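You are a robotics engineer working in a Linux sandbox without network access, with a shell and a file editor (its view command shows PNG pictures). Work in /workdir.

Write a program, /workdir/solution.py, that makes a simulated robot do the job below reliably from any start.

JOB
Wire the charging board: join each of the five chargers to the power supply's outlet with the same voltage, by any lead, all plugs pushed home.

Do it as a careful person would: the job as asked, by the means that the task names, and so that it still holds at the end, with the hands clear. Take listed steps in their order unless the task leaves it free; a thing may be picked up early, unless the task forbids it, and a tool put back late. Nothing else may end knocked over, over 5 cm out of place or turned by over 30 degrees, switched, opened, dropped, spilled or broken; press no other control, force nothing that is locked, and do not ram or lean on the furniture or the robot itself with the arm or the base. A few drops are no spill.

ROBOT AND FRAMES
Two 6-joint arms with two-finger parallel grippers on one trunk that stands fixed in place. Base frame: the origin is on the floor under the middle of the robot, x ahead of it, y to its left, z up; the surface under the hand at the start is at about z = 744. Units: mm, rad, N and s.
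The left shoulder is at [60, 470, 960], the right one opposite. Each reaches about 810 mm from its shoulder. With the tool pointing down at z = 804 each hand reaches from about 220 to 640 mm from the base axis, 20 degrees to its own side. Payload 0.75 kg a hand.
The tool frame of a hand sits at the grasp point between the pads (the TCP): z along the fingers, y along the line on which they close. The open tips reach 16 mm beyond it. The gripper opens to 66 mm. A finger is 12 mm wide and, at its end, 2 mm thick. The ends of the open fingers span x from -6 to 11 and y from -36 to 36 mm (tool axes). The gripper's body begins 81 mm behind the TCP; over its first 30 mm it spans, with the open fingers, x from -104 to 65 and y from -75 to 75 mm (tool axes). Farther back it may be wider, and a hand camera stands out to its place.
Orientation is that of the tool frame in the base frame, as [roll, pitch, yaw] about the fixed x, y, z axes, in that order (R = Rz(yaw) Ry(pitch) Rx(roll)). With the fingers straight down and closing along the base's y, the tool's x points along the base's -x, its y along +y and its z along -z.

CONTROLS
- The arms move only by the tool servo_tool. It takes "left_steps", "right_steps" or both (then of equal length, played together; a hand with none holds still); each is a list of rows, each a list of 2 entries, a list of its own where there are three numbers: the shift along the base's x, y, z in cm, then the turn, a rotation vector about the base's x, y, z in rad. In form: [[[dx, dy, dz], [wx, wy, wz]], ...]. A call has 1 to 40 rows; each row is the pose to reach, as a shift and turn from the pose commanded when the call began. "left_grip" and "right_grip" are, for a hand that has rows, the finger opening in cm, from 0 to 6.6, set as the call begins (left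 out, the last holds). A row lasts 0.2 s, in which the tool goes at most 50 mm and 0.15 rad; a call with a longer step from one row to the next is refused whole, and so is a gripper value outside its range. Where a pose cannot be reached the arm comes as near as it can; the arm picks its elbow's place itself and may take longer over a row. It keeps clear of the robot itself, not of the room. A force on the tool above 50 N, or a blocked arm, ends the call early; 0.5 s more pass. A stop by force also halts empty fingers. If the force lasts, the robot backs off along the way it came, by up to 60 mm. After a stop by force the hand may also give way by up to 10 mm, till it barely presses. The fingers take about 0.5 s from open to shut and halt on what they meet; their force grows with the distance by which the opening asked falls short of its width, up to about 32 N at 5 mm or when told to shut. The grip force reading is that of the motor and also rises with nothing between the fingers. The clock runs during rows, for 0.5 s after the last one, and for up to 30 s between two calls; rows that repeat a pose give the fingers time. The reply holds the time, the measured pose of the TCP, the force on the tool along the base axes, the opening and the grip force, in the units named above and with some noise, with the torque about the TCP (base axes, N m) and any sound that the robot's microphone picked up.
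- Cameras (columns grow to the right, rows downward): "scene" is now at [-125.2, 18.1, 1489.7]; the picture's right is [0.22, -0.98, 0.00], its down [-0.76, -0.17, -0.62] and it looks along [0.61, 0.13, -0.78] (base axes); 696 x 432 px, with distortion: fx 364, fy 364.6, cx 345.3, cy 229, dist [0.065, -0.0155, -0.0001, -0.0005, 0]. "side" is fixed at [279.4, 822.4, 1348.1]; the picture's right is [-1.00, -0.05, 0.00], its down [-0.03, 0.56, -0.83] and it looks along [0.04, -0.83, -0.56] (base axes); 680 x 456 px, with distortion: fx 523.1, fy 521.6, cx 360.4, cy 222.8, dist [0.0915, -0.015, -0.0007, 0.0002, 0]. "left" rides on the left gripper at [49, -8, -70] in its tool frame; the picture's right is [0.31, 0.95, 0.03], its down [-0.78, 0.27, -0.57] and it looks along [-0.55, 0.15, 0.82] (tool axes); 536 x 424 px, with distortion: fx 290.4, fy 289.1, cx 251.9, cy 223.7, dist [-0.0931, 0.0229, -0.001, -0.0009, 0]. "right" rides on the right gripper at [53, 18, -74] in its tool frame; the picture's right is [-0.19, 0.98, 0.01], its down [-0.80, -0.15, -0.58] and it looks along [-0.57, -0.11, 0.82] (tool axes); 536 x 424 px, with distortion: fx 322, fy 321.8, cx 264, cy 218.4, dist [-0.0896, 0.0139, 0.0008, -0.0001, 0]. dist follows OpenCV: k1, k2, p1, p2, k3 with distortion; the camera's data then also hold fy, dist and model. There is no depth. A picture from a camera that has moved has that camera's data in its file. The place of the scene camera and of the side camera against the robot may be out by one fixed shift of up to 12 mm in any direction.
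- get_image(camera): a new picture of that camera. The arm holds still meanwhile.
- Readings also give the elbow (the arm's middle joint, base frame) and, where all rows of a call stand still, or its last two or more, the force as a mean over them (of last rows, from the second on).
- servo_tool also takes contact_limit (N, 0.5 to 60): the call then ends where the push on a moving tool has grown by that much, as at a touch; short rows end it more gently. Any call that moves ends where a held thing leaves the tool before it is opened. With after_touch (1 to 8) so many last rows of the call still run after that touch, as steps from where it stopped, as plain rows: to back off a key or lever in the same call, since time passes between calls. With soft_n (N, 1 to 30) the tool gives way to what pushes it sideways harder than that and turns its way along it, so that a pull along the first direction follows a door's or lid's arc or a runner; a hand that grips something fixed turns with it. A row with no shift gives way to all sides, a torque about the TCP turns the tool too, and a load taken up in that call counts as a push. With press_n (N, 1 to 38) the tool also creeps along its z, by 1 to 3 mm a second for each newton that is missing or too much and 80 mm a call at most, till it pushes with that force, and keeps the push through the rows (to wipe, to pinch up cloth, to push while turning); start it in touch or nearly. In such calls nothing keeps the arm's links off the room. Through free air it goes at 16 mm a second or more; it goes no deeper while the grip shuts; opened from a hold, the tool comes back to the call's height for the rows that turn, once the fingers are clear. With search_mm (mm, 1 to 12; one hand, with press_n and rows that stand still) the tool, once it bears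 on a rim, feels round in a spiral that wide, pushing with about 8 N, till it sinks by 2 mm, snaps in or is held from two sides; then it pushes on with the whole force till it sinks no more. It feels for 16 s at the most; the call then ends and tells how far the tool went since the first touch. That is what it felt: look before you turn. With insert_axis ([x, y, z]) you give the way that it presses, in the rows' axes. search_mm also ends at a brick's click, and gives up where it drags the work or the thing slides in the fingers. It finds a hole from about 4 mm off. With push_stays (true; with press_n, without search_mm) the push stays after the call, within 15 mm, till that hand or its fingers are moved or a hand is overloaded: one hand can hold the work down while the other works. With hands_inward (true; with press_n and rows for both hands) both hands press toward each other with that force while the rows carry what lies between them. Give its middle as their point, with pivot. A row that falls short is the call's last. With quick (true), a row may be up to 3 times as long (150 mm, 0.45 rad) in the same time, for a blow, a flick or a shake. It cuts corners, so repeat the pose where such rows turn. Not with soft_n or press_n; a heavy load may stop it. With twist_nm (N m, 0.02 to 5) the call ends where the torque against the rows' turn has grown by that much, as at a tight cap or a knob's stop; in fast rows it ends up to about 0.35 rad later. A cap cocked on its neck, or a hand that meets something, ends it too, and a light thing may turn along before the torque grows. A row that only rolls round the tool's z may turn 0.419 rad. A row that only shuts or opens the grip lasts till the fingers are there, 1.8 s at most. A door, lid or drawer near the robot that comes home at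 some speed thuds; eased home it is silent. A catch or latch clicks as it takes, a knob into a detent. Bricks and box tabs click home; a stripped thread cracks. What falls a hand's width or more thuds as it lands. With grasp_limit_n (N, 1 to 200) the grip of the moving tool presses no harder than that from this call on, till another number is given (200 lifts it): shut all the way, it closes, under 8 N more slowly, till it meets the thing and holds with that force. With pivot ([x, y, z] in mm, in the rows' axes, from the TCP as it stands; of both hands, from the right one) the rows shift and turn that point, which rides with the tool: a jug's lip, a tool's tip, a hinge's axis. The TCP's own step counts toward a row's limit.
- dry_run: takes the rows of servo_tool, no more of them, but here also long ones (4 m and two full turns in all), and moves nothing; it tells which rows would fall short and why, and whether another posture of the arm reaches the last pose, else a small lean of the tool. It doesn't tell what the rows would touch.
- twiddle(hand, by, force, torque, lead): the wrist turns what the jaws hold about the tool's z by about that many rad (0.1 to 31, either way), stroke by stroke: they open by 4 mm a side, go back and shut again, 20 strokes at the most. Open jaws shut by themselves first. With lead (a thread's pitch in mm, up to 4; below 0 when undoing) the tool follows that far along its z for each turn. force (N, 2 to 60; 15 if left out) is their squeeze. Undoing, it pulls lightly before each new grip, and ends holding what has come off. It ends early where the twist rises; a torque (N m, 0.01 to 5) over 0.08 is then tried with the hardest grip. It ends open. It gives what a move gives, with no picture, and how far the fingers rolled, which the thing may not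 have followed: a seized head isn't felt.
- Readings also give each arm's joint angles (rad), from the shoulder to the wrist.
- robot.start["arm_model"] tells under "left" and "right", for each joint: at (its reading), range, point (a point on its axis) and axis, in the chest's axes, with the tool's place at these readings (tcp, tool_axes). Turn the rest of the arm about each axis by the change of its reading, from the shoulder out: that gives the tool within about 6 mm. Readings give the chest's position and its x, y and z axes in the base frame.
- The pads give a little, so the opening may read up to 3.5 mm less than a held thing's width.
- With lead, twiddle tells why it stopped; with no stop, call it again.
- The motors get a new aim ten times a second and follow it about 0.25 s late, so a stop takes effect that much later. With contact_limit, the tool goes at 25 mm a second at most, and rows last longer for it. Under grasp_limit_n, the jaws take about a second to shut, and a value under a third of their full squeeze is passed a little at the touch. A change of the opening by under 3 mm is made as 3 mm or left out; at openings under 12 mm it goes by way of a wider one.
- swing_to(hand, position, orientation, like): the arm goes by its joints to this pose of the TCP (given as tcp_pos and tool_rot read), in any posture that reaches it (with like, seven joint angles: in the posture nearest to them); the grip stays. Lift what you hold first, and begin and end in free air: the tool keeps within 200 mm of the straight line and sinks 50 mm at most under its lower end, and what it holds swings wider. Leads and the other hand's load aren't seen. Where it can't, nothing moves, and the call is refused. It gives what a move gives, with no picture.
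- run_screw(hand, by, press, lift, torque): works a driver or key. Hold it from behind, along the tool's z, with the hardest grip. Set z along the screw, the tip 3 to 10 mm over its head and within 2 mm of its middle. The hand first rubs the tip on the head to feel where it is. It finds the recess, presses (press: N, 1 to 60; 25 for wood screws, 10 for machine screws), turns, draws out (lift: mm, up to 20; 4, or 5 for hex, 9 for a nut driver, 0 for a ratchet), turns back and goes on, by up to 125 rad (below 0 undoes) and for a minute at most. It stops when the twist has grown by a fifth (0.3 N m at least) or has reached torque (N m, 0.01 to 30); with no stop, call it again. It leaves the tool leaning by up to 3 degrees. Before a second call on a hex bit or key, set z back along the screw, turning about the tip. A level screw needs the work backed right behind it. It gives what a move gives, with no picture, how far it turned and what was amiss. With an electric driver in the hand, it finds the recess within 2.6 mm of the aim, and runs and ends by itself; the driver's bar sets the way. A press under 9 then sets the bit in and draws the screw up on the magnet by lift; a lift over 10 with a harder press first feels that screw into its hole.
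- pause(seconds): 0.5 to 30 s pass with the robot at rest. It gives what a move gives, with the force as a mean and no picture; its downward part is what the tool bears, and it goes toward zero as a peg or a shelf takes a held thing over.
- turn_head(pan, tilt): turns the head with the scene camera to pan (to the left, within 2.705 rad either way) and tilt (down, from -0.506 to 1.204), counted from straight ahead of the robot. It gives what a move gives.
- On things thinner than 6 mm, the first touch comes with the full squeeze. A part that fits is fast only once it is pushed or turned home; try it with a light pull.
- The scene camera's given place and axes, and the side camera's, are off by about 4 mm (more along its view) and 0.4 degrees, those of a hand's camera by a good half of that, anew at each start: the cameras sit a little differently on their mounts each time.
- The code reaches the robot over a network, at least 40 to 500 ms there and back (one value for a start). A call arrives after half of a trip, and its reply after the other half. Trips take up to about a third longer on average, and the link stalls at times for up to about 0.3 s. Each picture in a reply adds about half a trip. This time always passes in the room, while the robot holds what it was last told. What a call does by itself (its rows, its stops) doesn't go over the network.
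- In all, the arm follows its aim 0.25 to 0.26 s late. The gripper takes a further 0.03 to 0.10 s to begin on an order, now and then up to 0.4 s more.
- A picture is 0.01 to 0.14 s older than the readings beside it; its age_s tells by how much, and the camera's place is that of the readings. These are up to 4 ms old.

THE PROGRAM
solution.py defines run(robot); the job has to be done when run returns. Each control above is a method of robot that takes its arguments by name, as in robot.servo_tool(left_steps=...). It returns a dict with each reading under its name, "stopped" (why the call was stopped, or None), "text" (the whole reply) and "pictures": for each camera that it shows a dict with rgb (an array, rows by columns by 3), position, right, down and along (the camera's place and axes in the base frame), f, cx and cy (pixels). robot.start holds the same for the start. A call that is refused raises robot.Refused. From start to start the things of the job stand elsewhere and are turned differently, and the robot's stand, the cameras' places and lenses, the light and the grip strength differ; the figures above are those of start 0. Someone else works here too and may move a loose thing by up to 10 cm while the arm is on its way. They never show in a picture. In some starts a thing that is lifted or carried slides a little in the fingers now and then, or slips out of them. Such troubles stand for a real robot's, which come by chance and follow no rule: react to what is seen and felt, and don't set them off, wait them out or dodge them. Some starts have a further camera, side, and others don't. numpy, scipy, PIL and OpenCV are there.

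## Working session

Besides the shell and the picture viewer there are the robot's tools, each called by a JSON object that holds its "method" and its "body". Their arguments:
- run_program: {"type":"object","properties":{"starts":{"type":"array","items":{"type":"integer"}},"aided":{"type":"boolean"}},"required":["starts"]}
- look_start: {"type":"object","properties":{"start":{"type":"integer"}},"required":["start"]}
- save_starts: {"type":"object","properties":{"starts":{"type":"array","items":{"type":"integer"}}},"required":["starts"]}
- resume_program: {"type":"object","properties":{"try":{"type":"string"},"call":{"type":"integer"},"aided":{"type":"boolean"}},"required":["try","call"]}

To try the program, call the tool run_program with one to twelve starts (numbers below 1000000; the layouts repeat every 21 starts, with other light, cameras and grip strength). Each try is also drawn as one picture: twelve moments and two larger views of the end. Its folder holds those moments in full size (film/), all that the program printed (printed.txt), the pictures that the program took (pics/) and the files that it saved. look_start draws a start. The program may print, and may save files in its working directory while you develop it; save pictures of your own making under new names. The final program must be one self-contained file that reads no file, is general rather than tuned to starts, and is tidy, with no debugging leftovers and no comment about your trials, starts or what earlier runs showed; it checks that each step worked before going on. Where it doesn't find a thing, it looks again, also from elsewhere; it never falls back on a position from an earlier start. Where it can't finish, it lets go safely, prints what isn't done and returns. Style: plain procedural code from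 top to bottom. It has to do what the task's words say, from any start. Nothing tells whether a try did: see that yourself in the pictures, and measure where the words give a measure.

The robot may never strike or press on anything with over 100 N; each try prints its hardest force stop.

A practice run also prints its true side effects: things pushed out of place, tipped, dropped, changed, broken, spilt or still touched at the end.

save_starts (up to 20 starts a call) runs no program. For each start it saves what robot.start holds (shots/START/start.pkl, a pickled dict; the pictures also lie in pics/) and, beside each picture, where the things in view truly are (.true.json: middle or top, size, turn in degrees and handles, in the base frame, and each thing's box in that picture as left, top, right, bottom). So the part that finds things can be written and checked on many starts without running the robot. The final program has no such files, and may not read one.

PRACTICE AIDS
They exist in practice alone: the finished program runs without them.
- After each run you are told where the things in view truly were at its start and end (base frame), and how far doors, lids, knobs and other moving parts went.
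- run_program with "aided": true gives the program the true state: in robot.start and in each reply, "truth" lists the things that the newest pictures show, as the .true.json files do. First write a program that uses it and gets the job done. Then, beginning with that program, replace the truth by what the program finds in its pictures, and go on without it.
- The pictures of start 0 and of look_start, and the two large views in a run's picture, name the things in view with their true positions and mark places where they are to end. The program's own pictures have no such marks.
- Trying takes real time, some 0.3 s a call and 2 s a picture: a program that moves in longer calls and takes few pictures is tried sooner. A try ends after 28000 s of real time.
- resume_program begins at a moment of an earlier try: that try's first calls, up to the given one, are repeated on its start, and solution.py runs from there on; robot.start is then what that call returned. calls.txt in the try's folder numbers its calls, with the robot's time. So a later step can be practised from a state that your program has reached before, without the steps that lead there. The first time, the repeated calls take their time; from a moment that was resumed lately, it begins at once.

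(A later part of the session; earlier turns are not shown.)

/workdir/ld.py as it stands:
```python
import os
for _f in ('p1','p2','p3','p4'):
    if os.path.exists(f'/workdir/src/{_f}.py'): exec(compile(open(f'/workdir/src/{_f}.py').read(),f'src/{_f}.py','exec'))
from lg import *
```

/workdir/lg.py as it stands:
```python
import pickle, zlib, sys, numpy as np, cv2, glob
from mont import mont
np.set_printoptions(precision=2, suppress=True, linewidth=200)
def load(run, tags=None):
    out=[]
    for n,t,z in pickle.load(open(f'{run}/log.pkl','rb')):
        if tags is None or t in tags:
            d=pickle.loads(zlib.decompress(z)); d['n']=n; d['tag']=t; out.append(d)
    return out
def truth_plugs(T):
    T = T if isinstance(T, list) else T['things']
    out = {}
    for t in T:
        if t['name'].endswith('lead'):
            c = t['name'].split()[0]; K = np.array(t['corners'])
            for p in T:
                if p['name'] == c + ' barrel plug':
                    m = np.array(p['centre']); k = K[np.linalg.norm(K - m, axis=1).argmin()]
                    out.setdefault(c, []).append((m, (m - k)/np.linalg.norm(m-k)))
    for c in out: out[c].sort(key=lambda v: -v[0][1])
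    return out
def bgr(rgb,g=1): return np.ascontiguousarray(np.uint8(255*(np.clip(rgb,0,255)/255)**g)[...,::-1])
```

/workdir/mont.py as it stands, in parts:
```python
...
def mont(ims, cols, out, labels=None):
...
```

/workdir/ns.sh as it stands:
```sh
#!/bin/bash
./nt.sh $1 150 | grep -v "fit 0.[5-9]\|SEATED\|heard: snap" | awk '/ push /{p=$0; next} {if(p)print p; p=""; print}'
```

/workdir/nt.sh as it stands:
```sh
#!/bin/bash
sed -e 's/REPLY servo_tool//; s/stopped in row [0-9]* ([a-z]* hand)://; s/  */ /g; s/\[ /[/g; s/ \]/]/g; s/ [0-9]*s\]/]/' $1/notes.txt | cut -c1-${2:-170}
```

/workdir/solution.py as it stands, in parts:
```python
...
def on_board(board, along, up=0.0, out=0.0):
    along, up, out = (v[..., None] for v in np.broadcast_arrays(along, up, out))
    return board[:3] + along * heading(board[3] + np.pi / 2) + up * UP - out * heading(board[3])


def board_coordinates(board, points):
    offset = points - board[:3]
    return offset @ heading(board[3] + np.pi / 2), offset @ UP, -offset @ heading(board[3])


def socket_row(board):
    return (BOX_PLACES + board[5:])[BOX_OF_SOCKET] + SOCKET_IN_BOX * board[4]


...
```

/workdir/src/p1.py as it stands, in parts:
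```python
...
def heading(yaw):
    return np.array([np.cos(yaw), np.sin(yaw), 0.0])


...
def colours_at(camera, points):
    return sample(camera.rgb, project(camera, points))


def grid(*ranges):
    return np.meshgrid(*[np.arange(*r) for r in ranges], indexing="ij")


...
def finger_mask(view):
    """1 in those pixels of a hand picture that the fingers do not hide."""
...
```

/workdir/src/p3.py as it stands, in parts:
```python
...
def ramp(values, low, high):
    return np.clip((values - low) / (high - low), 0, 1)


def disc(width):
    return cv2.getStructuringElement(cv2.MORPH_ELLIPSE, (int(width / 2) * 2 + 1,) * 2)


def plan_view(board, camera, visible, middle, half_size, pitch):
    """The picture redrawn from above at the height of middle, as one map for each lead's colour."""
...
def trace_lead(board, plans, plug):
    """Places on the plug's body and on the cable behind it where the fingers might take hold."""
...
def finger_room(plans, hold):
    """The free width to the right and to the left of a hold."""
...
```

```bash
cd /workdir && for r in 3 13; do echo == $r; ./ns.sh runs/015_start$r; done
```

```text
== 3
[47] board [524.15 29.92 783.87 0.06 1.02] shift [-5.55 0.44 0.] [7, 9, 4, 4, 8, 10, 11, 11, 4, 8, 8, 5, 6, 4, 9, 11, 8, 4]
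[48] ---- PLUG yellow to 0 [255.75 -29.99 93.97] yaw 1.75 score 0.77
[55] hold left direct True behind 1 room [12. 12.] lean 0.40 roll 0.00 flip 0 merit -0.02
[64] down [1.83 1.16 1.94] [-6.8 4. 8.8]
[66] closed 10.20 [3.76 -0. 12.25] hover 0.88 lateral -0.44
[74] front [-0.95 0.08 2.91] 10.20 [-4.7 2.5 2.1]
[81] push 24 [0.89 -0.14 -9.97] 10.20 [-28. 4.5 5.5]
[88] ---- PLUG yellow to 4 [-95.11 -29.99 123.31] yaw -1.22 score 0.66
[95] hold left direct True behind 1 room [12. 12.] lean 0.40 roll 0.00 flip 0 merit -0.19
[100] down [0.86 0.38 -0.19] [-0.7 2.2 3.8]
[102] closed 10.20 [3.19 0. 9.72] hover 1.57 lateral 0.22
[110] front [-0.05 -0.14 3.04] 10.20 [-7.4 8.9 1.2]
[117] push 24 [1.91 1.63 -8.26] 10.20 [-18.8 -0.1 -0.3]
[124] ---- PLUG blue to 8 [-288.83 -29.99 34.9] yaw -1.22 score 1.04
[131] hold right direct True behind 1 room [12. 12.] lean 0.40 roll 0.15 flip 0 merit -0.22
[136] down [1.85 -0.24 2.08] [-13. -5.8 9.2]
[138] closed 10.50 [3.01 -0. 11.34] hover 1.98 lateral -2.98
[146] front [-0.56 0.06 3.57] 10.20 [-6.8 -4. 1.7]
[152] push 20 [-1.11 1.59 -8.02] 10.20 [-23.7 -6.1 2.2]
[159] ---- PLUG blue to 3 [125.21 -29.99 121.95] yaw 1.40 score 1.00
[166] hold left direct True behind 1 room [12. 12.] lean 0.40 roll 0.00 flip 0 merit 0.00
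[171] down [1.9 -0.52 2.01] [-0.7 0.8 7.7]
[173] closed 10.20 [4.01 -0. 12.16] hover 1.24 lateral -2.38
[181] front [0.25 0.01 2.57] 10.20 [-6.3 7.2 1.8]
[188] push 24 [1.37 -0.28 -10.55] 10.20 [-30.5 9.3 3.2]
[195] ---- PLUG black to 9 [-288.7 -29.99 103.02] yaw -0.52 score 0.65
[202] hold right direct True behind 1 room [12. 12.] lean 0.40 roll 0.00 flip 0 merit 0.00
[207] down [1.36 -0.45 2.49] [-2.7 1.8 10.7]
[209] closed 10.20 [3.93 0. 12.84] hover 0.72 lateral 0.73
[217] front [-0.5 0.33 2.89] 10.20 [-7.3 -2.6 1.2]
[223] push 20 [-0.56 0.22 -8.17] 10.20 [-22.7 -4. 1.9]
[230] ---- PLUG black to 5 [43.44 -29.99 227.1] yaw 2.09 score 0.96
[238] hold right direct False behind 86 room [10. 7.] lean 0.40 roll -0.00 flip 0 merit 0.00
[247] down [0.93 -0.18 2.48] [-6.6 -8.4 6.4]
[249] closed 3.10 [-75.37 0. 44.76] hover 1.09 lateral 0.79
[252] lay at [-5. -29.99 175.] 0
[260] ---- PLUG black to 5 [3.99 -29.99 171.39] yaw 1.75 score 0.88
[267] hold right direct True behind 1 room [12. 10.] lean 0.40 roll 0.00 flip 0 merit -0.12
[274] down [1. -0.38 2.13] [-0.9 -2.9 6.4]
[276] closed 10.20 [3.54 -0. 12.22] hover 1.08 lateral -0.86
[284] front [-0.68 -0.02 3.46] 10.20 [-7.7 -8. 0.9]
[290] push 20 [-2.08 -0.28 -8.83] 10.20 [-27.8 -12.5 4.2]
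[297] ---- PLUG white to 1 [177.66 -29.99 160.83] yaw 1.40 score 0.33
[304] hold left direct True behind 1 room [11.5 12.] lean 0.40 roll 0.00 flip 0 merit 0.00
[311] down [-0.26 0.52 3.2] [-4.7 6.3 7.9]
[313] closed 10.20 [1.49 -0. 13.25] hover 1.42 lateral -0.59
[321] front [0.47 -0.77 3.55] 10.20 [-5.4 3.3 2.]
[327] push 20 [0.73 -0.26 -9.05] 10.20 [-20.5 4.7 2.2]
[334] ---- PLUG white to 6 [-182.7 -29.99 198.76] yaw -1.57 score 0.26
[341] hold right direct True behind 1 room [4.5 12.] lean 0.40 roll -0.00 flip 0 merit -0.03
[350] down [0.3 -3.04 3.11] [-1.1 -5.1 8.3]
[352] closed 10.20 [2.43 -0. 13.49] hover 0.81 lateral -1.67
[360] front [0.42 -0.42 3.19] 10.20 [-7.6 -8.4 1.]
[367] push 24 [-1.71 -0.31 -10.4] 10.20 [-31.8 -12.5 1.4]
[374] ---- PLUG red to 7 [-177.49 -29.99 218.48] yaw -1.57 score 1.07
[381] hold right direct True behind 1 room [12. 12.] lean 0.40 roll 0.00 flip 0 merit 0.00
[386] down [2.23 -0.32 2.08] [-6.1 -8.5 10.5]
[388] closed 10.20 [4.19 0. 12.54] hover 0.83 lateral 1.54
[396] front [0.02 -0.22 3.12] 10.20 [-7.1 -5.4 1.]
[403] push 24 [-1.51 -0.33 -9.84] 10.20 [-28.6 -9.2 1.7]
[410] ---- PLUG red to 2 [183.18 -29.99 218.61] yaw 1.75 score 1.03
[418] hold left direct True behind 1 room [12. 12.] lean 0.40 roll 0.00 flip 0 merit -0.08
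[424] down [1.31 0.38 3.17] [-4.7 6.6 12.6]
[426] closed 10.20 [2.93 -0. 13.15] hover 1.75 lateral -0.93
[434] front [1.17 0.12 2.94] 10.20 [-5.6 4.1 1.7]
[441] push 24 [1.16 -0.57 -10.28] 10.20 [-27.9 6.8 3.]
[471] cpu 41.36
== 13
[47] board [540.34 -35.42 781.07 -0.06 1.] shift [-0.87 -6.43 0.] [10, 9, 4, 7, 8, 12, 10, 9, 7, 13, 8, 5, 5, 7, 9, 11, 11, 6]
[48] ---- PLUG blue to 0 [211.14 -29.52 129.67] yaw 1.05 score 1.02
[55] hold left direct True behind 1 room [12. 12.] lean 0.40 roll -0.00 flip 0 merit 0.00
[60] down [0.91 2.64 2.77] [-3.3 3.4 6.5]
[62] closed 10.10 [3.09 0. 13.07] hover 1.47 lateral 1.70
[70] front [-0.43 -0.36 3.] 10.10 [-6.6 4.1 1.5]
[74] push 12 [-0.18 0.48 -9.03] 10.10 [-12.2 2.7 0.8]
[81] ---- PLUG blue to 4 [-125.45 -29.52 64.52] yaw -1.57 score 0.86
[88] hold right direct True behind -1.50 room [4.5 12.] lean 0.40 roll 0.15 flip 0 merit -0.34
[93] down [1.39 -0.62 3.45] [-8.4 -6.8 8.6]
[95] closed 10.10 [5.61 -0. 12.77] hover 2.54 lateral -0.96
[103] front [-0.38 -0.2 2.92] 10.10 [-7.3 -6.3 1.7]
[107] push 12 [0.01 0.11 -9.88] 10.10 [-16.1 -5.4 0.]
[114] ---- PLUG white to 8 [-347.02 -29.52 50.65] yaw -1.40 score 0.78
[121] hold right direct True behind 1 room [12. 12.] lean 0.40 roll -0.00 flip 0 merit -0.17
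[126] down [1.23 0.19 2.56] [-8.2 -1.8 9.7]
[128] closed 10.10 [3.44 -0. 12.46] hover 1.24 lateral -0.74
[136] front [-0.03 -0.59 2.66] 10.10 [-4.9 -2.8 2.3]
[140] push 12 [0.14 0.88 -8.72] 10.10 [-13.3 -0.8 -2.6]
[147] ---- PLUG white to 3 [73.29 -29.52 58.92] yaw 1.05 score 0.78
[155] hold right direct True behind 1 room [12. 12.] lean 0.55 roll 0.00 flip 0 merit -0.72
[160] down [3.09 -1.18 1.38] [-8.4 -8. 2.5]
[162] closed 10.10 [5.7 -0. 11.64] hover 0.96 lateral -0.88
[170] front [0.72 0.46 3.25] 10.10 [-8.7 -9.8 3.]
[175] push 16 [0.43 0.38 -9.64] 10.10 [-24.6 -11.9 0.9]
[182] ---- PLUG yellow to 9 [-284.52 -29.52 140.73] yaw -1.57 score 0.97
[189] hold right direct True behind 1 room [12. 12.] lean 0.40 roll 0.00 flip 0 merit -0.02
[195] down [1.13 1.21 1.32] [-7.2 -3.8 8.6]
[197] closed 10.10 [2.9 -0. 11.33] hover 1.64 lateral -0.44
[207] front [0.73 1.89 2.89] 10.10 [5.5 2.1 -4.9]
[212] push 16 [0.45 0.82 -8.23] 10.10 [-22.3 -1. 4.5]
[219] ---- PLUG yellow to 5 [51.57 -29.52 117.68] yaw 0.87 score 0.52
[226] hold right direct False behind 30 room [12. 12.] lean 0.40 roll 0.00 flip 0 merit 0.00
[231] down [2.75 -2.25 2.21] [-5.9 -5.9 5.]
[233] closed 4.20 [-21.09 0. 23.18] hover 1.39 lateral 0.12
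[236] lay at [-5. -29.52 160.] 0
[244] ---- PLUG yellow to 5 [-7.44 -29.52 164.08] yaw 0.70 score 0.80
[251] hold right direct True behind 1 room [12. 12.] lean 0.40 roll 0.00 flip 0 merit -0.02
[256] down [2.75 -0.04 2.17] [-3. -5.4 5.4]
[258] closed 10.10 [6.27 0. 11.27] hover 1.66 lateral 1.23
[266] front [0.9 0.53 3.25] 10.10 [-7.3 -6.7 2.2]
[270] push 12 [0.34 0.33 -8.87] 10.10 [-15. -6.2 -0.6]
[277] ---- PLUG red to 1 [169.46 -29.52 187.17] yaw 1.57 score 1.08
[284] hold left direct True behind 1 room [12. 12.] lean 0.40 roll 0.00 flip 0 merit -0.03
[289] down [0.99 -0.19 2.32] [-6.3 7.9 6.9]
[291] closed 10.10 [2.67 0. 12.87] hover 0.93 lateral 1.50
[299] front [0.57 -0.11 2.86] 10.10 [-7.3 6.4 1.2]
[304] push 16 [0.17 0.47 -8.67] 10.10 [-13.6 0.9 1.3]
[311] ---- PLUG red to 6 [-179.36 -29.52 221.45] yaw -1.92 score 1.07
[320] hold right direct True behind 1 room [12. 12.] lean 0.40 roll -0.15 flip 0 merit -0.22
[325] down [2.5 0.06 4.85] [-0.4 -1.3 14.]
[327] closed 10.10 [4.42 -0. 15.19] hover 2.53 lateral -1.50
[335] front [-0.02 -0.33 2.87] 10.10 [-6.8 -5.9 1.6]
[341] push 20 [0.67 -1.72 -9.85] 10.10 [-24. -7.4 -0.4]
[348] ---- PLUG black to 7 [-135.19 -29.52 156.09] yaw -1.75 score 0.85
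[355] hold right direct False behind 62 room [12. 12.] lean 0.40 roll 0.00 flip 0 merit -0.09
[361] down [-0.2 0.21 3.27] [-3.9 -3.9 6.8]
[363] closed 2.90 [-53.77 -0. 37.18] hover 1.27 lateral 0.55
[366] lay at [-170. -29.52 190.] 0
[367] [' the force on the tool passed its limit at 50 N (the readings are']
[372] [' the arm was blocked; the commanded pose is now the measured one']
[374] ---- PLUG black to 7 [-164.88 -29.52 182.28] yaw -1.75 score 0.83
[381] hold right direct True behind 1 room [12. 12.] lean 0.40 roll 0.00 flip 0 merit -0.09
[386] down [1.29 0. 3.51] [-6.1 -6.4 9.1]
[388] closed 10.10 [2.4 -0. 13.62] hover 1.81 lateral -0.66
[396] front [0.19 -0.22 3.75] 10.10 [-5. -2.7 1.3]
[400] push 12 [0.36 0.15 -9.67] 10.10 [-13.5 -3.4 -0.8]
[407] ---- PLUG black to 2 [210.51 -29.52 171.71] yaw 1.57 score 0.85
[414] hold left direct True behind 1 room [12. 12.] lean 0.40 roll 0.00 flip 0 merit -0.10
[419] down [1.26 0.49 3.04] [-2.1 0.7 8.1]
[421] closed 10.10 [3.65 -0. 13.05] hover 1.13 lateral -0.67
[429] front [-0.26 -0.02 4.03] 10.10 [-7.9 7. 0.6]
[433] push 12 [0.47 0.68 -8.96] 10.10 [-14.8 5.9 0.7]
[464] cpu 43.24
```

View /workdir/runs/015_start3/film.png

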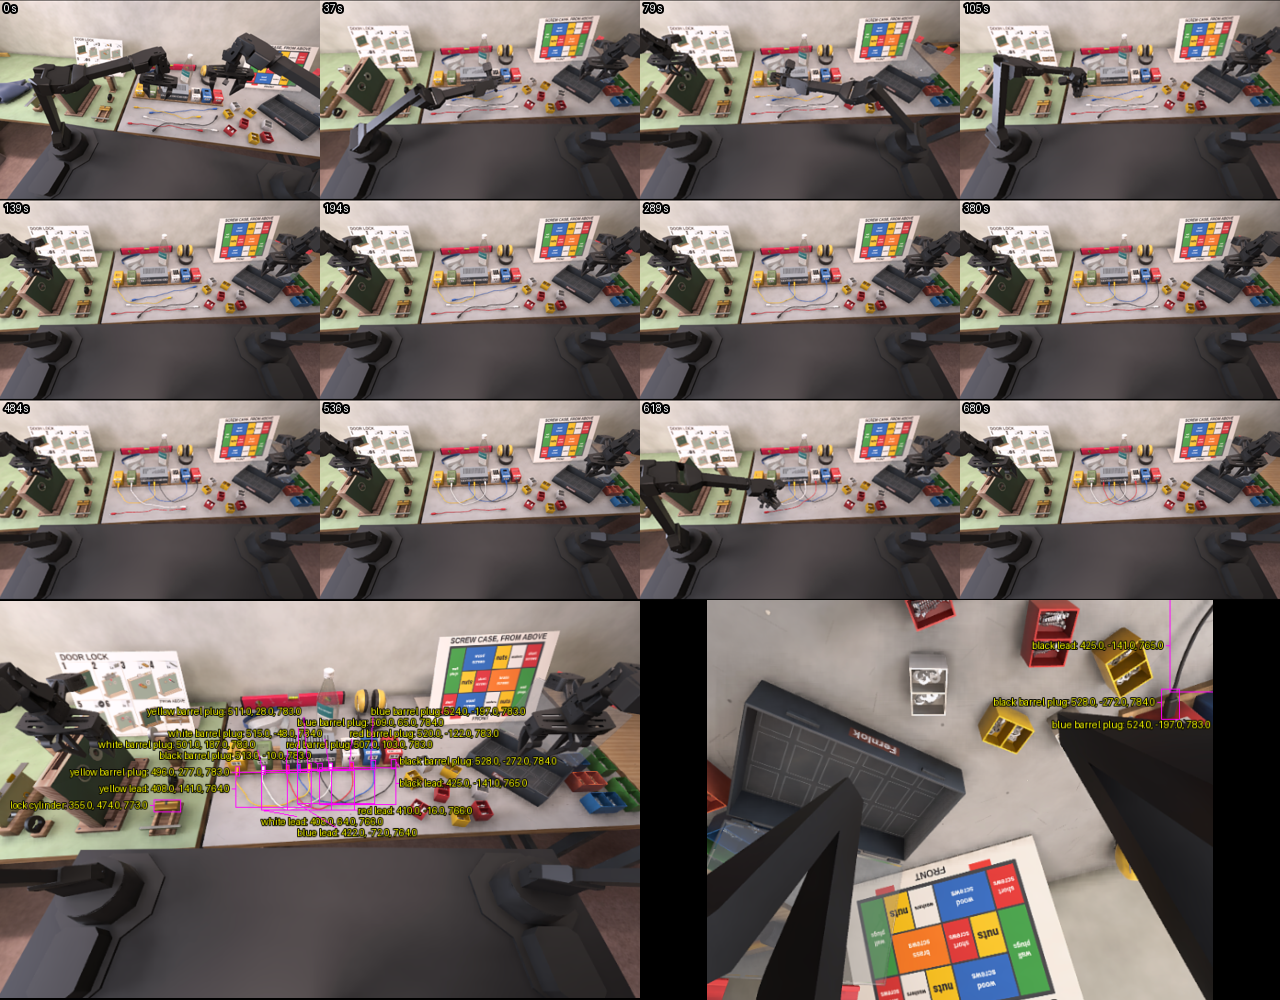

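```bash
cd /workdir && cat > h7.py <<'E'
from h3 import *
d=load(sys.argv[1],['moves'])[0]
for m in d['moves']:
    if int(sys.argv[2])<=m['n']<=int(sys.argv[3]): print(m['n'],m['h'],len(m['rows']),10*m['rows'][-1,0],np.array(m['tcp_pos']),np.delete(m['joint angles'],2),m['ft_force'],m['torque'],m['opening'],(m['stopped'] or '')[:40])
E
python3 h7.py runs/015_start13 360 378; cat > h2.py <<'E'
from ld import *
# usage: run:n,n ... ; close looks redrawn along the plug
ims=[];lab=[]
for a in sys.argv[1:]:
  run,ns=a.split(':'); ns=[int(n) for n in ns.split(',')]
  for d in load('runs/'+run,['look']):
    if d['n'] not in ns: continue
    B=d['board']; p=d['fit'] or d['plug']; pls=[plan_view(B,v,finger_mask(v),d['plug'].place,(100,100),.5) for v in d['views']]
    for v in d['views']:
        a,s=grid((50,-80,-.45),(50,-50,-.45)); P=p.place+a[...,None]*heading(p.yaw)+s[...,None]*heading(p.yaw+np.pi/2)
        ims.append(bgr(colours_at(v,P),.8)); lab.append(f"{d['n']} {p.lead} {p.score:.2f}")
    print(run,d['n'],[(h.behind,*map(float,finger_room(pls,h))) for h in trace_lead(B,pls,p)[:6]])
mont(ims,8,'v/m.png',lab)
E
python3 h2.py 015_start13:226,355 015_start3:238,341
```

```text
360 right 1 [ 3.31 -4.14  0.75] [ 383.6 -108.3  780.4] [ 0.93  0.96  1.03 -0.21  1.52  2.56] [-2.3, -1.8, 1.9] [0.07, 0.0, -0.11] 13.3 
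361 right 5 [  0.29  -0.44 -16.92] [ 383.  -107.4  767.8] [ 0.93  0.98  1.03 -0.21  1.5   2.56] [-3.9, -3.9, 6.8] [0.02, 0.1, 0.02] 13.3 
363 right 3 [0. 0. 0.] [ 382.7 -107.3  767.9] [ 0.93  0.98  1.02 -0.21  1.51  2.56] [-6.7, -7.2, 4.7] [0.02, -0.06, 0.13] 2.9 
364 right 4 [-2.81 31.82  8.3 ] [385.  -81.7 772.1] [ 0.95  1.09  0.8  -0.2   1.64  2.56] [-6.3, -10.7, 2.5] [0.07, -0.1, -0.02] 2.9 
365 right 5 [  0.55   6.37 103.46] [385.6 -76.3 859.5] [ 0.96  0.99  0.69 -0.21  1.84  2.51] [0.0, -1.5, -4.1] [0.06, -0.1, -0.07] 2.9 
367 right 4 [-41.62 -67.54   3.78] [ 380.5 -119.7  868.4] [ 0.93  0.69  1.21 -0.23  1.49  2.58] [5.1, 2.8, -6.2] [0.23, -0.23, -0.08] 2.9 stopped in row 4 (right hand): the force
368 right 8 [-41.08 -21.75 -90.6 ] [ 366.1 -131.1  795.9] [ 0.93  0.78  1.31 -0.23  1.37  2.62] [26.6, 24.1, 3.5] [0.04, -0.17, -0.08] 2.9 
369 right 10 [-22.6   -8.75 -28.73] [ 361.2 -132.6  777.3] [ 0.94  0.81  1.33 -0.23  1.32  2.62] [33.7, 27.0, 6.9] [0.25, -0.46, -0.14] 3.0 
370 right 3 [0. 0. 0.] [ 351.8 -134.4  770.6] [ 0.95  0.81  1.35 -0.22  1.32  2.61] [29.5, 25.8, 4.9] [0.42, -0.51, 0.29] 23.9 
371 right 5 [ 3.56 23.06 55.91] [ 347.  -128.7  807.7] [ 0.96  0.78  1.29 -0.21  1.46  2.6 ] [20.2, 14.4, -4.3] [0.52, -0.74, 0.25] 23.4 
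372 right 4 [-0.38 -2.09 93.94] [ 363.1 -121.4  874.6] [ 0.95  0.69  1.21 -0.22  1.57  2.56] [10.9, 6.6, -5.9] [-0.11, 0.06, 0.04] 21.9 stopped in row 4 (right hand): the arm w
373 right 27 [ -41.67 -396.67  144.3 ] [ 311.  -516.2 1022.3] [-0.21 -0.4   2.1   0.04  1.35 -0.24] [4.2, 0.1, 0.7] [0.0, 0.12, 0.02] 20.1 
375 right 25 [  27.67  355.9  -163.01] [ 336.3 -168.7  857.8] [ 0.94  0.28  1.94 -0.31  0.81  2.86] [-3.4, -4.4, 2.4] [-0.07, 0.09, 0.03] 65.7 
376 right 2 [ -2.57   1.   -14.44] [ 337.7 -164.   848.3] [ 0.94  0.29  1.97 -0.34  0.73  2.92] [1.4, 0.0, 2.6] [-0.1, 0.05, 0.01] 65.7 
378 right 1 [ 3.63  5.95 28.95] [ 338.1 -163.   863.7] [ 0.95  0.26  1.95 -0.33  0.78  2.9 ] [0.5, -0.5, -4.3] [0.06, -0.04, -0.01] 65.7 
015_start13 226 [(1, 12.0, 1.0), (3.5, 12.0, 1.0), (-1.5, 12.0, 1.0), (6, 1.0, 1.0), (30, 12.0, 12.0), (38, 12.0, 12.0)]
015_start13 355 [(1, 12.0, 2.0), (3.5, 12.0, 2.0), (-1.5, 12.0, 2.0), (6, 12.0, 2.0), (30, 12.0, 1.0), (38, 12.0, 1.0)]
015_start3 238 [(1, 1.0, 12.0), (3.5, 1.0, 12.0), (-1.5, 1.0, 12.0), (6, 1.0, 12.0), (30, 3.0, 12.0), (38, 1.0, 12.0)]
015_start3 341 [(1, 4.5, 12.0), (3.5, 4.5, 12.0), (-1.5, 4.5, 12.0), (6, 4.5, 12.0), (30, 12.0, 12.0), (38, 12.0, 12.0)]
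```

View /workdir/v/m.png

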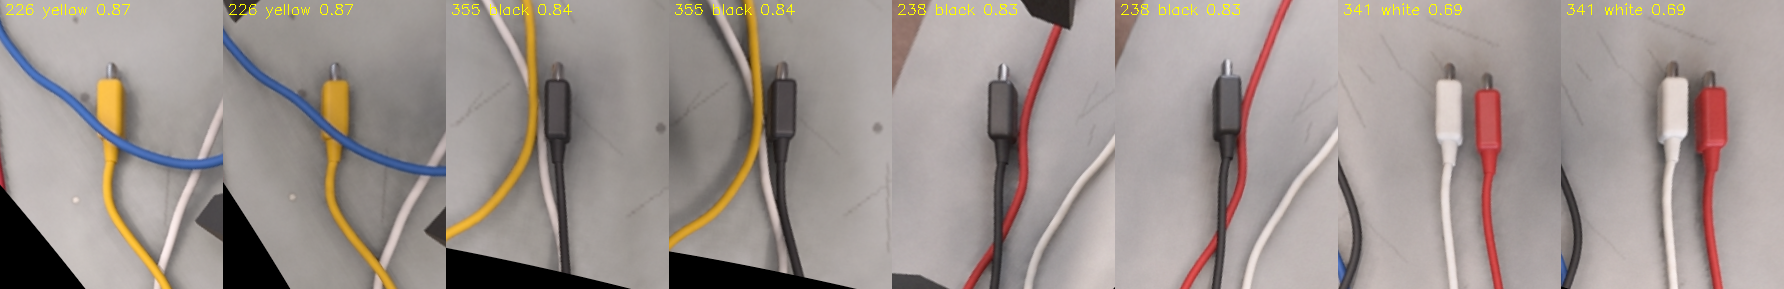

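```bash
cd /workdir && cat > h8.py <<'E'
from ld import *
run=sys.argv[1]; a,b=int(sys.argv[2]),int(sys.argv[3]); ims=[];lab=[]
for d in load(run):
    if a<=d['n']<=b and d['tag'] not in ('moves','cal'):
        for v in d.get('views',[d.get('view')]):
            im=bgr(v.rgb,.75)
            if d['tag']=='scene': im=cv2.resize(im[60:272,214:482],None,fx=2,fy=2,interpolation=cv2.INTER_CUBIC)
            ims.append(cv2.resize(im,None,fx=.75,fy=.75,interpolation=cv2.INTER_AREA)); lab.append(f"{d['n']} {d['tag']}")
mont(ims,4,'v/m.png',lab)
E
python3 h8.py runs/015_start13 348 381; ls runs/015_start13/film; sed -n 364,374p runs/015_start13/calls.txt
```

```text
00_0s.png
01_46s.png
02_88s.png
03_136s.png
04_213s.png
05_280s.png
06_414s.png
07_514s.png
08_578s.png
09_695s.png
10_775s.png
11_867s.png
364 689.7 s servo_tool
365 691.8 s servo_tool
366 692.2 s get_image
367 694.9 s servo_tool
368 697.5 s servo_tool
369 700.4 s servo_tool
370 703.5 s servo_tool
371 705.5 s servo_tool
372 707.7 s servo_tool
373 714.0 s servo_tool
374 714.4 s get_image
```

View /workdir/v/m.png

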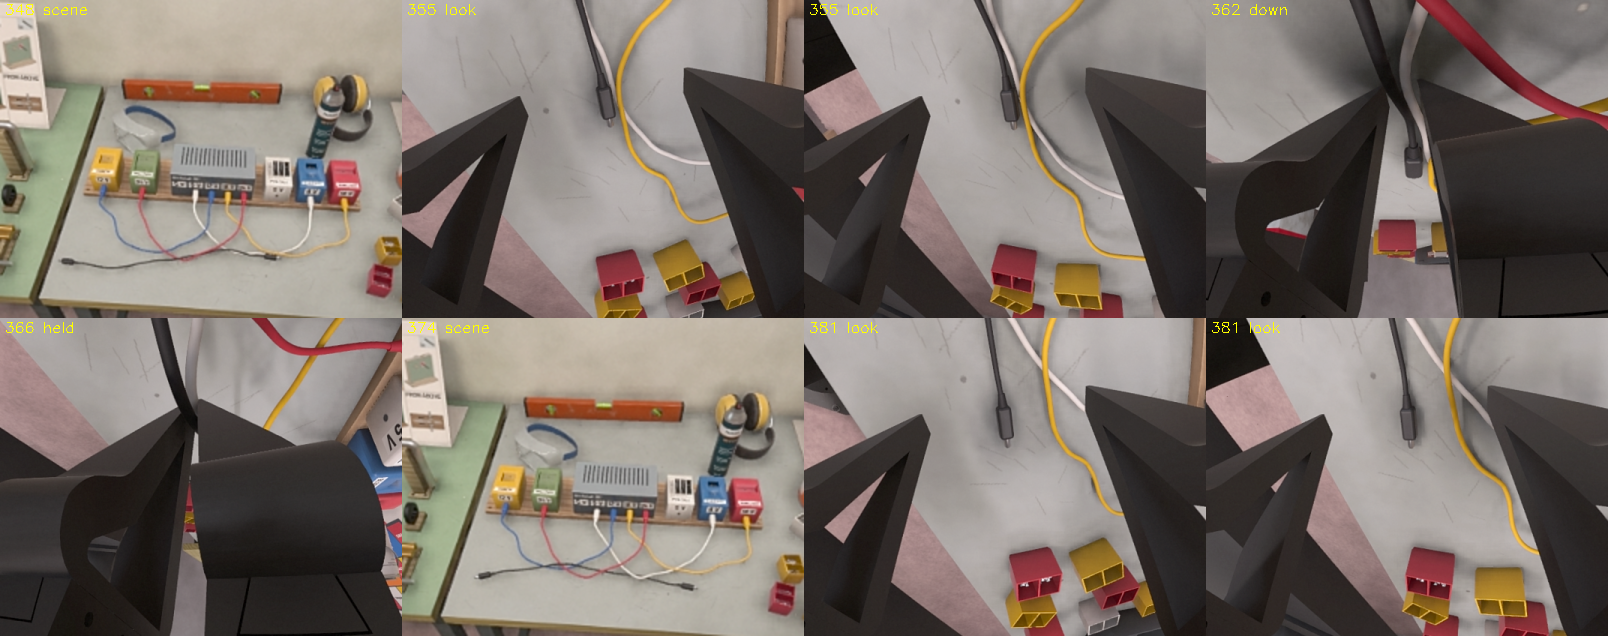

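```bash
cd /workdir && cat > h9.py <<'E'
from ld import *
ims=[];lab=[]
for a in sys.argv[1:]:
  run,ns=a.split(':'); ns=[int(n) for n in ns.split(',')]
  for d in load('runs/'+run,['look']):
    if d['n'] not in ns: continue
    B=d['board']; v=d['views'][0]; pl=plan_view(B,v,finger_mask(v),d['plug'].place-20*heading(d['plug'].yaw),(72,72),.5)
    l=pl.colours[...,0]
    g=lambda s: cv2.GaussianBlur(l,(0,0),s/.5)
    ridge=g(.8)-cv2.morphologyEx(g(.5),cv2.MORPH_OPEN,disc(30))
    dark=cv2.morphologyEx(g(.5),cv2.MORPH_CLOSE,disc(16))-g(.8)
    ims+=[bgr(colours_at(v,pl.points),.8),cv2.applyColorMap(np.uint8(255*pl.maps['white']),cv2.COLORMAP_JET),cv2.applyColorMap(np.uint8(255*ramp(ridge,0,.5)),cv2.COLORMAP_JET)]; lab+=[f"{run} {d['n']}",'white','ridge']
mont(ims,6,'v/m.png',lab)
E
python3 h9.py 015_start13:226,355 015_start3:238,341 014_start7:226,319 014_start4:166 012_start0:430
```

```text
(no output)
```

View /workdir/v/m.png

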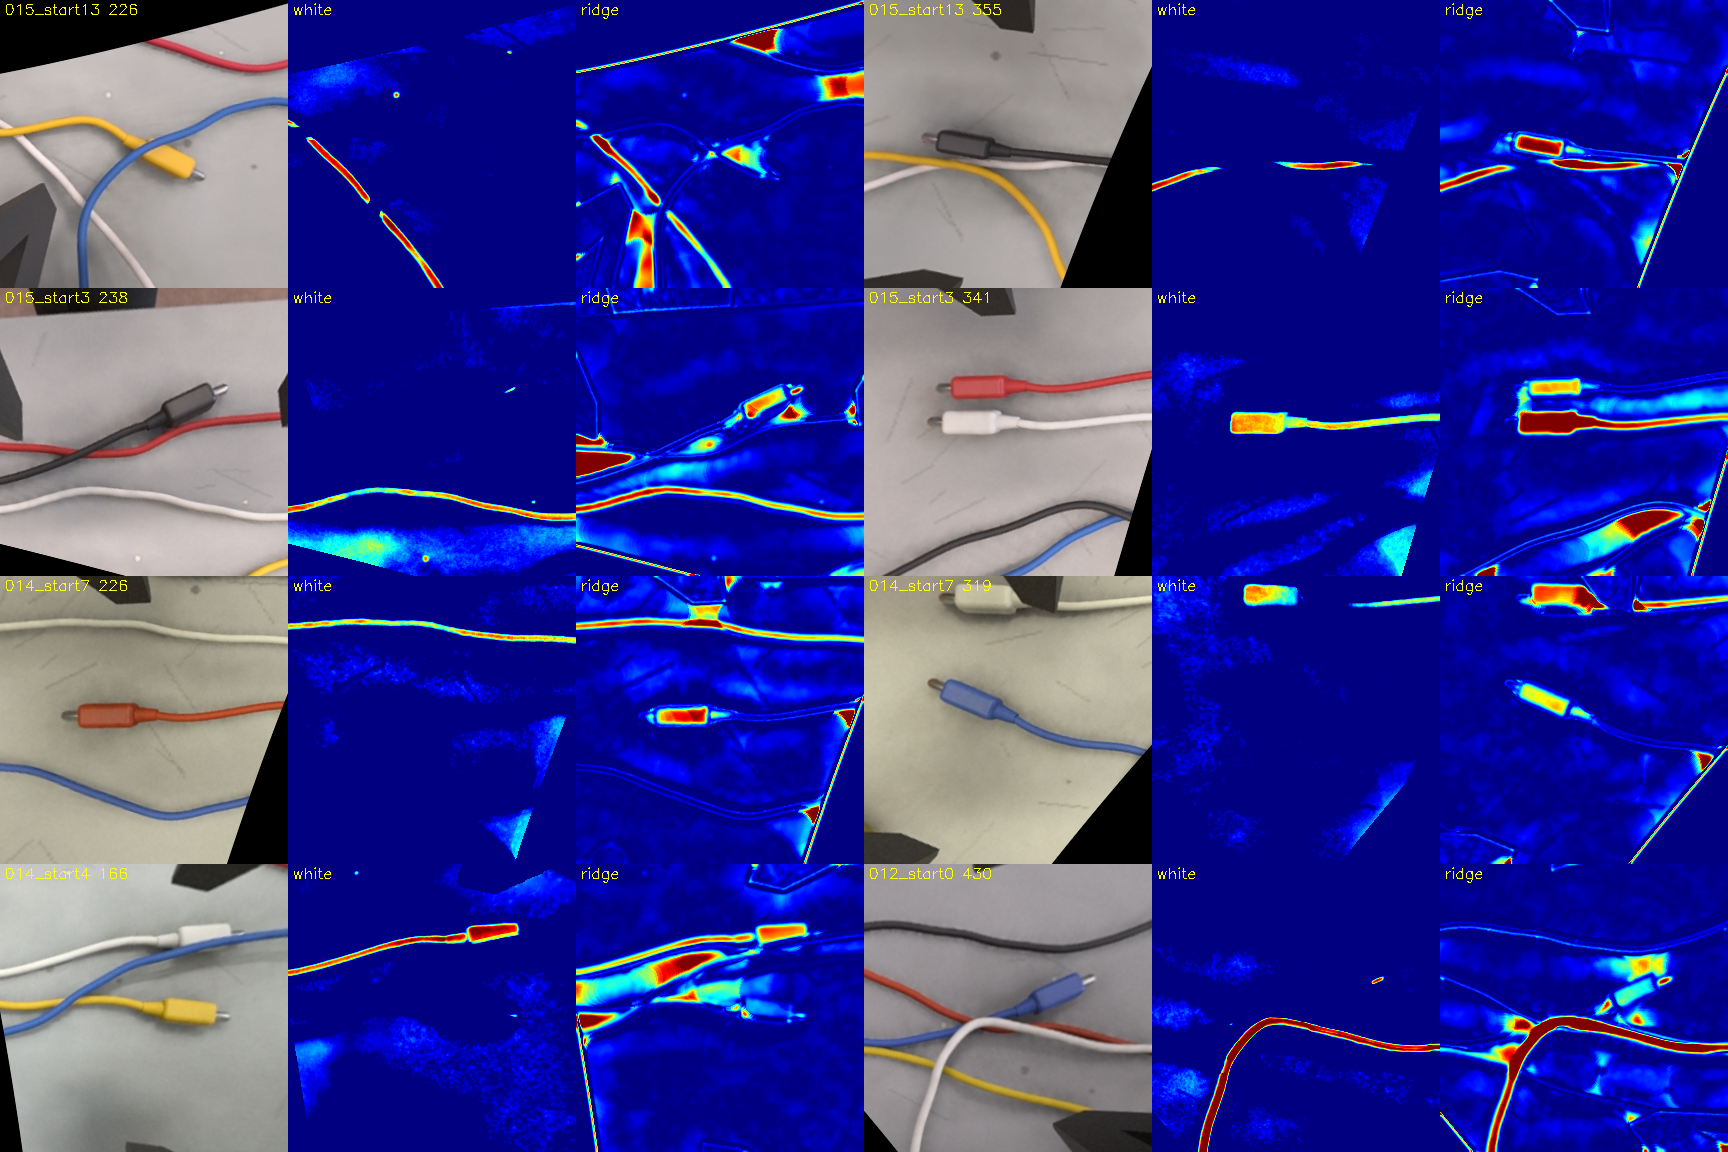

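```bash
cd /workdir && ls -l --time-style=full-iso runs/015_start*/film.png solution.py | cut -c25-; cat > i1.py <<'E'
from ld import *
ims=[];lab=[]
for run in sys.argv[1:]:
  for d in load('runs/'+run,['check']):
    B=d['board']; v=d['view']; o,s=grid((-18,62,.33),(28,-28,-.33)); P=on_board(B,socket_row(B)[d['socket']]+s,0,o)
    im=bgr(colours_at(v,P),.8)
    for o_ in (0,24*B[4]): y=int((o_+18)/.33); im[y,:50]=(0,255,0)
    ims.append(im); lab.append(f"{d['socket']} {np.round(board_coordinates(B,v.place))[1:]}")
mont(ims,10,'v/m.png',lab)
E
python3 i1.py 015_start3 015_start4 015_start13
```

```text
 1469484 1970-01-01 00:00:00.000000000 +0000 runs/015_start13/film.png
 1523055 1970-01-01 00:00:00.000000000 +0000 runs/015_start3/film.png
 1529042 1970-01-01 00:00:00.000000000 +0000 runs/015_start4/film.png
   63034 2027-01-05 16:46:13.373156022 +0000 solution.py
```

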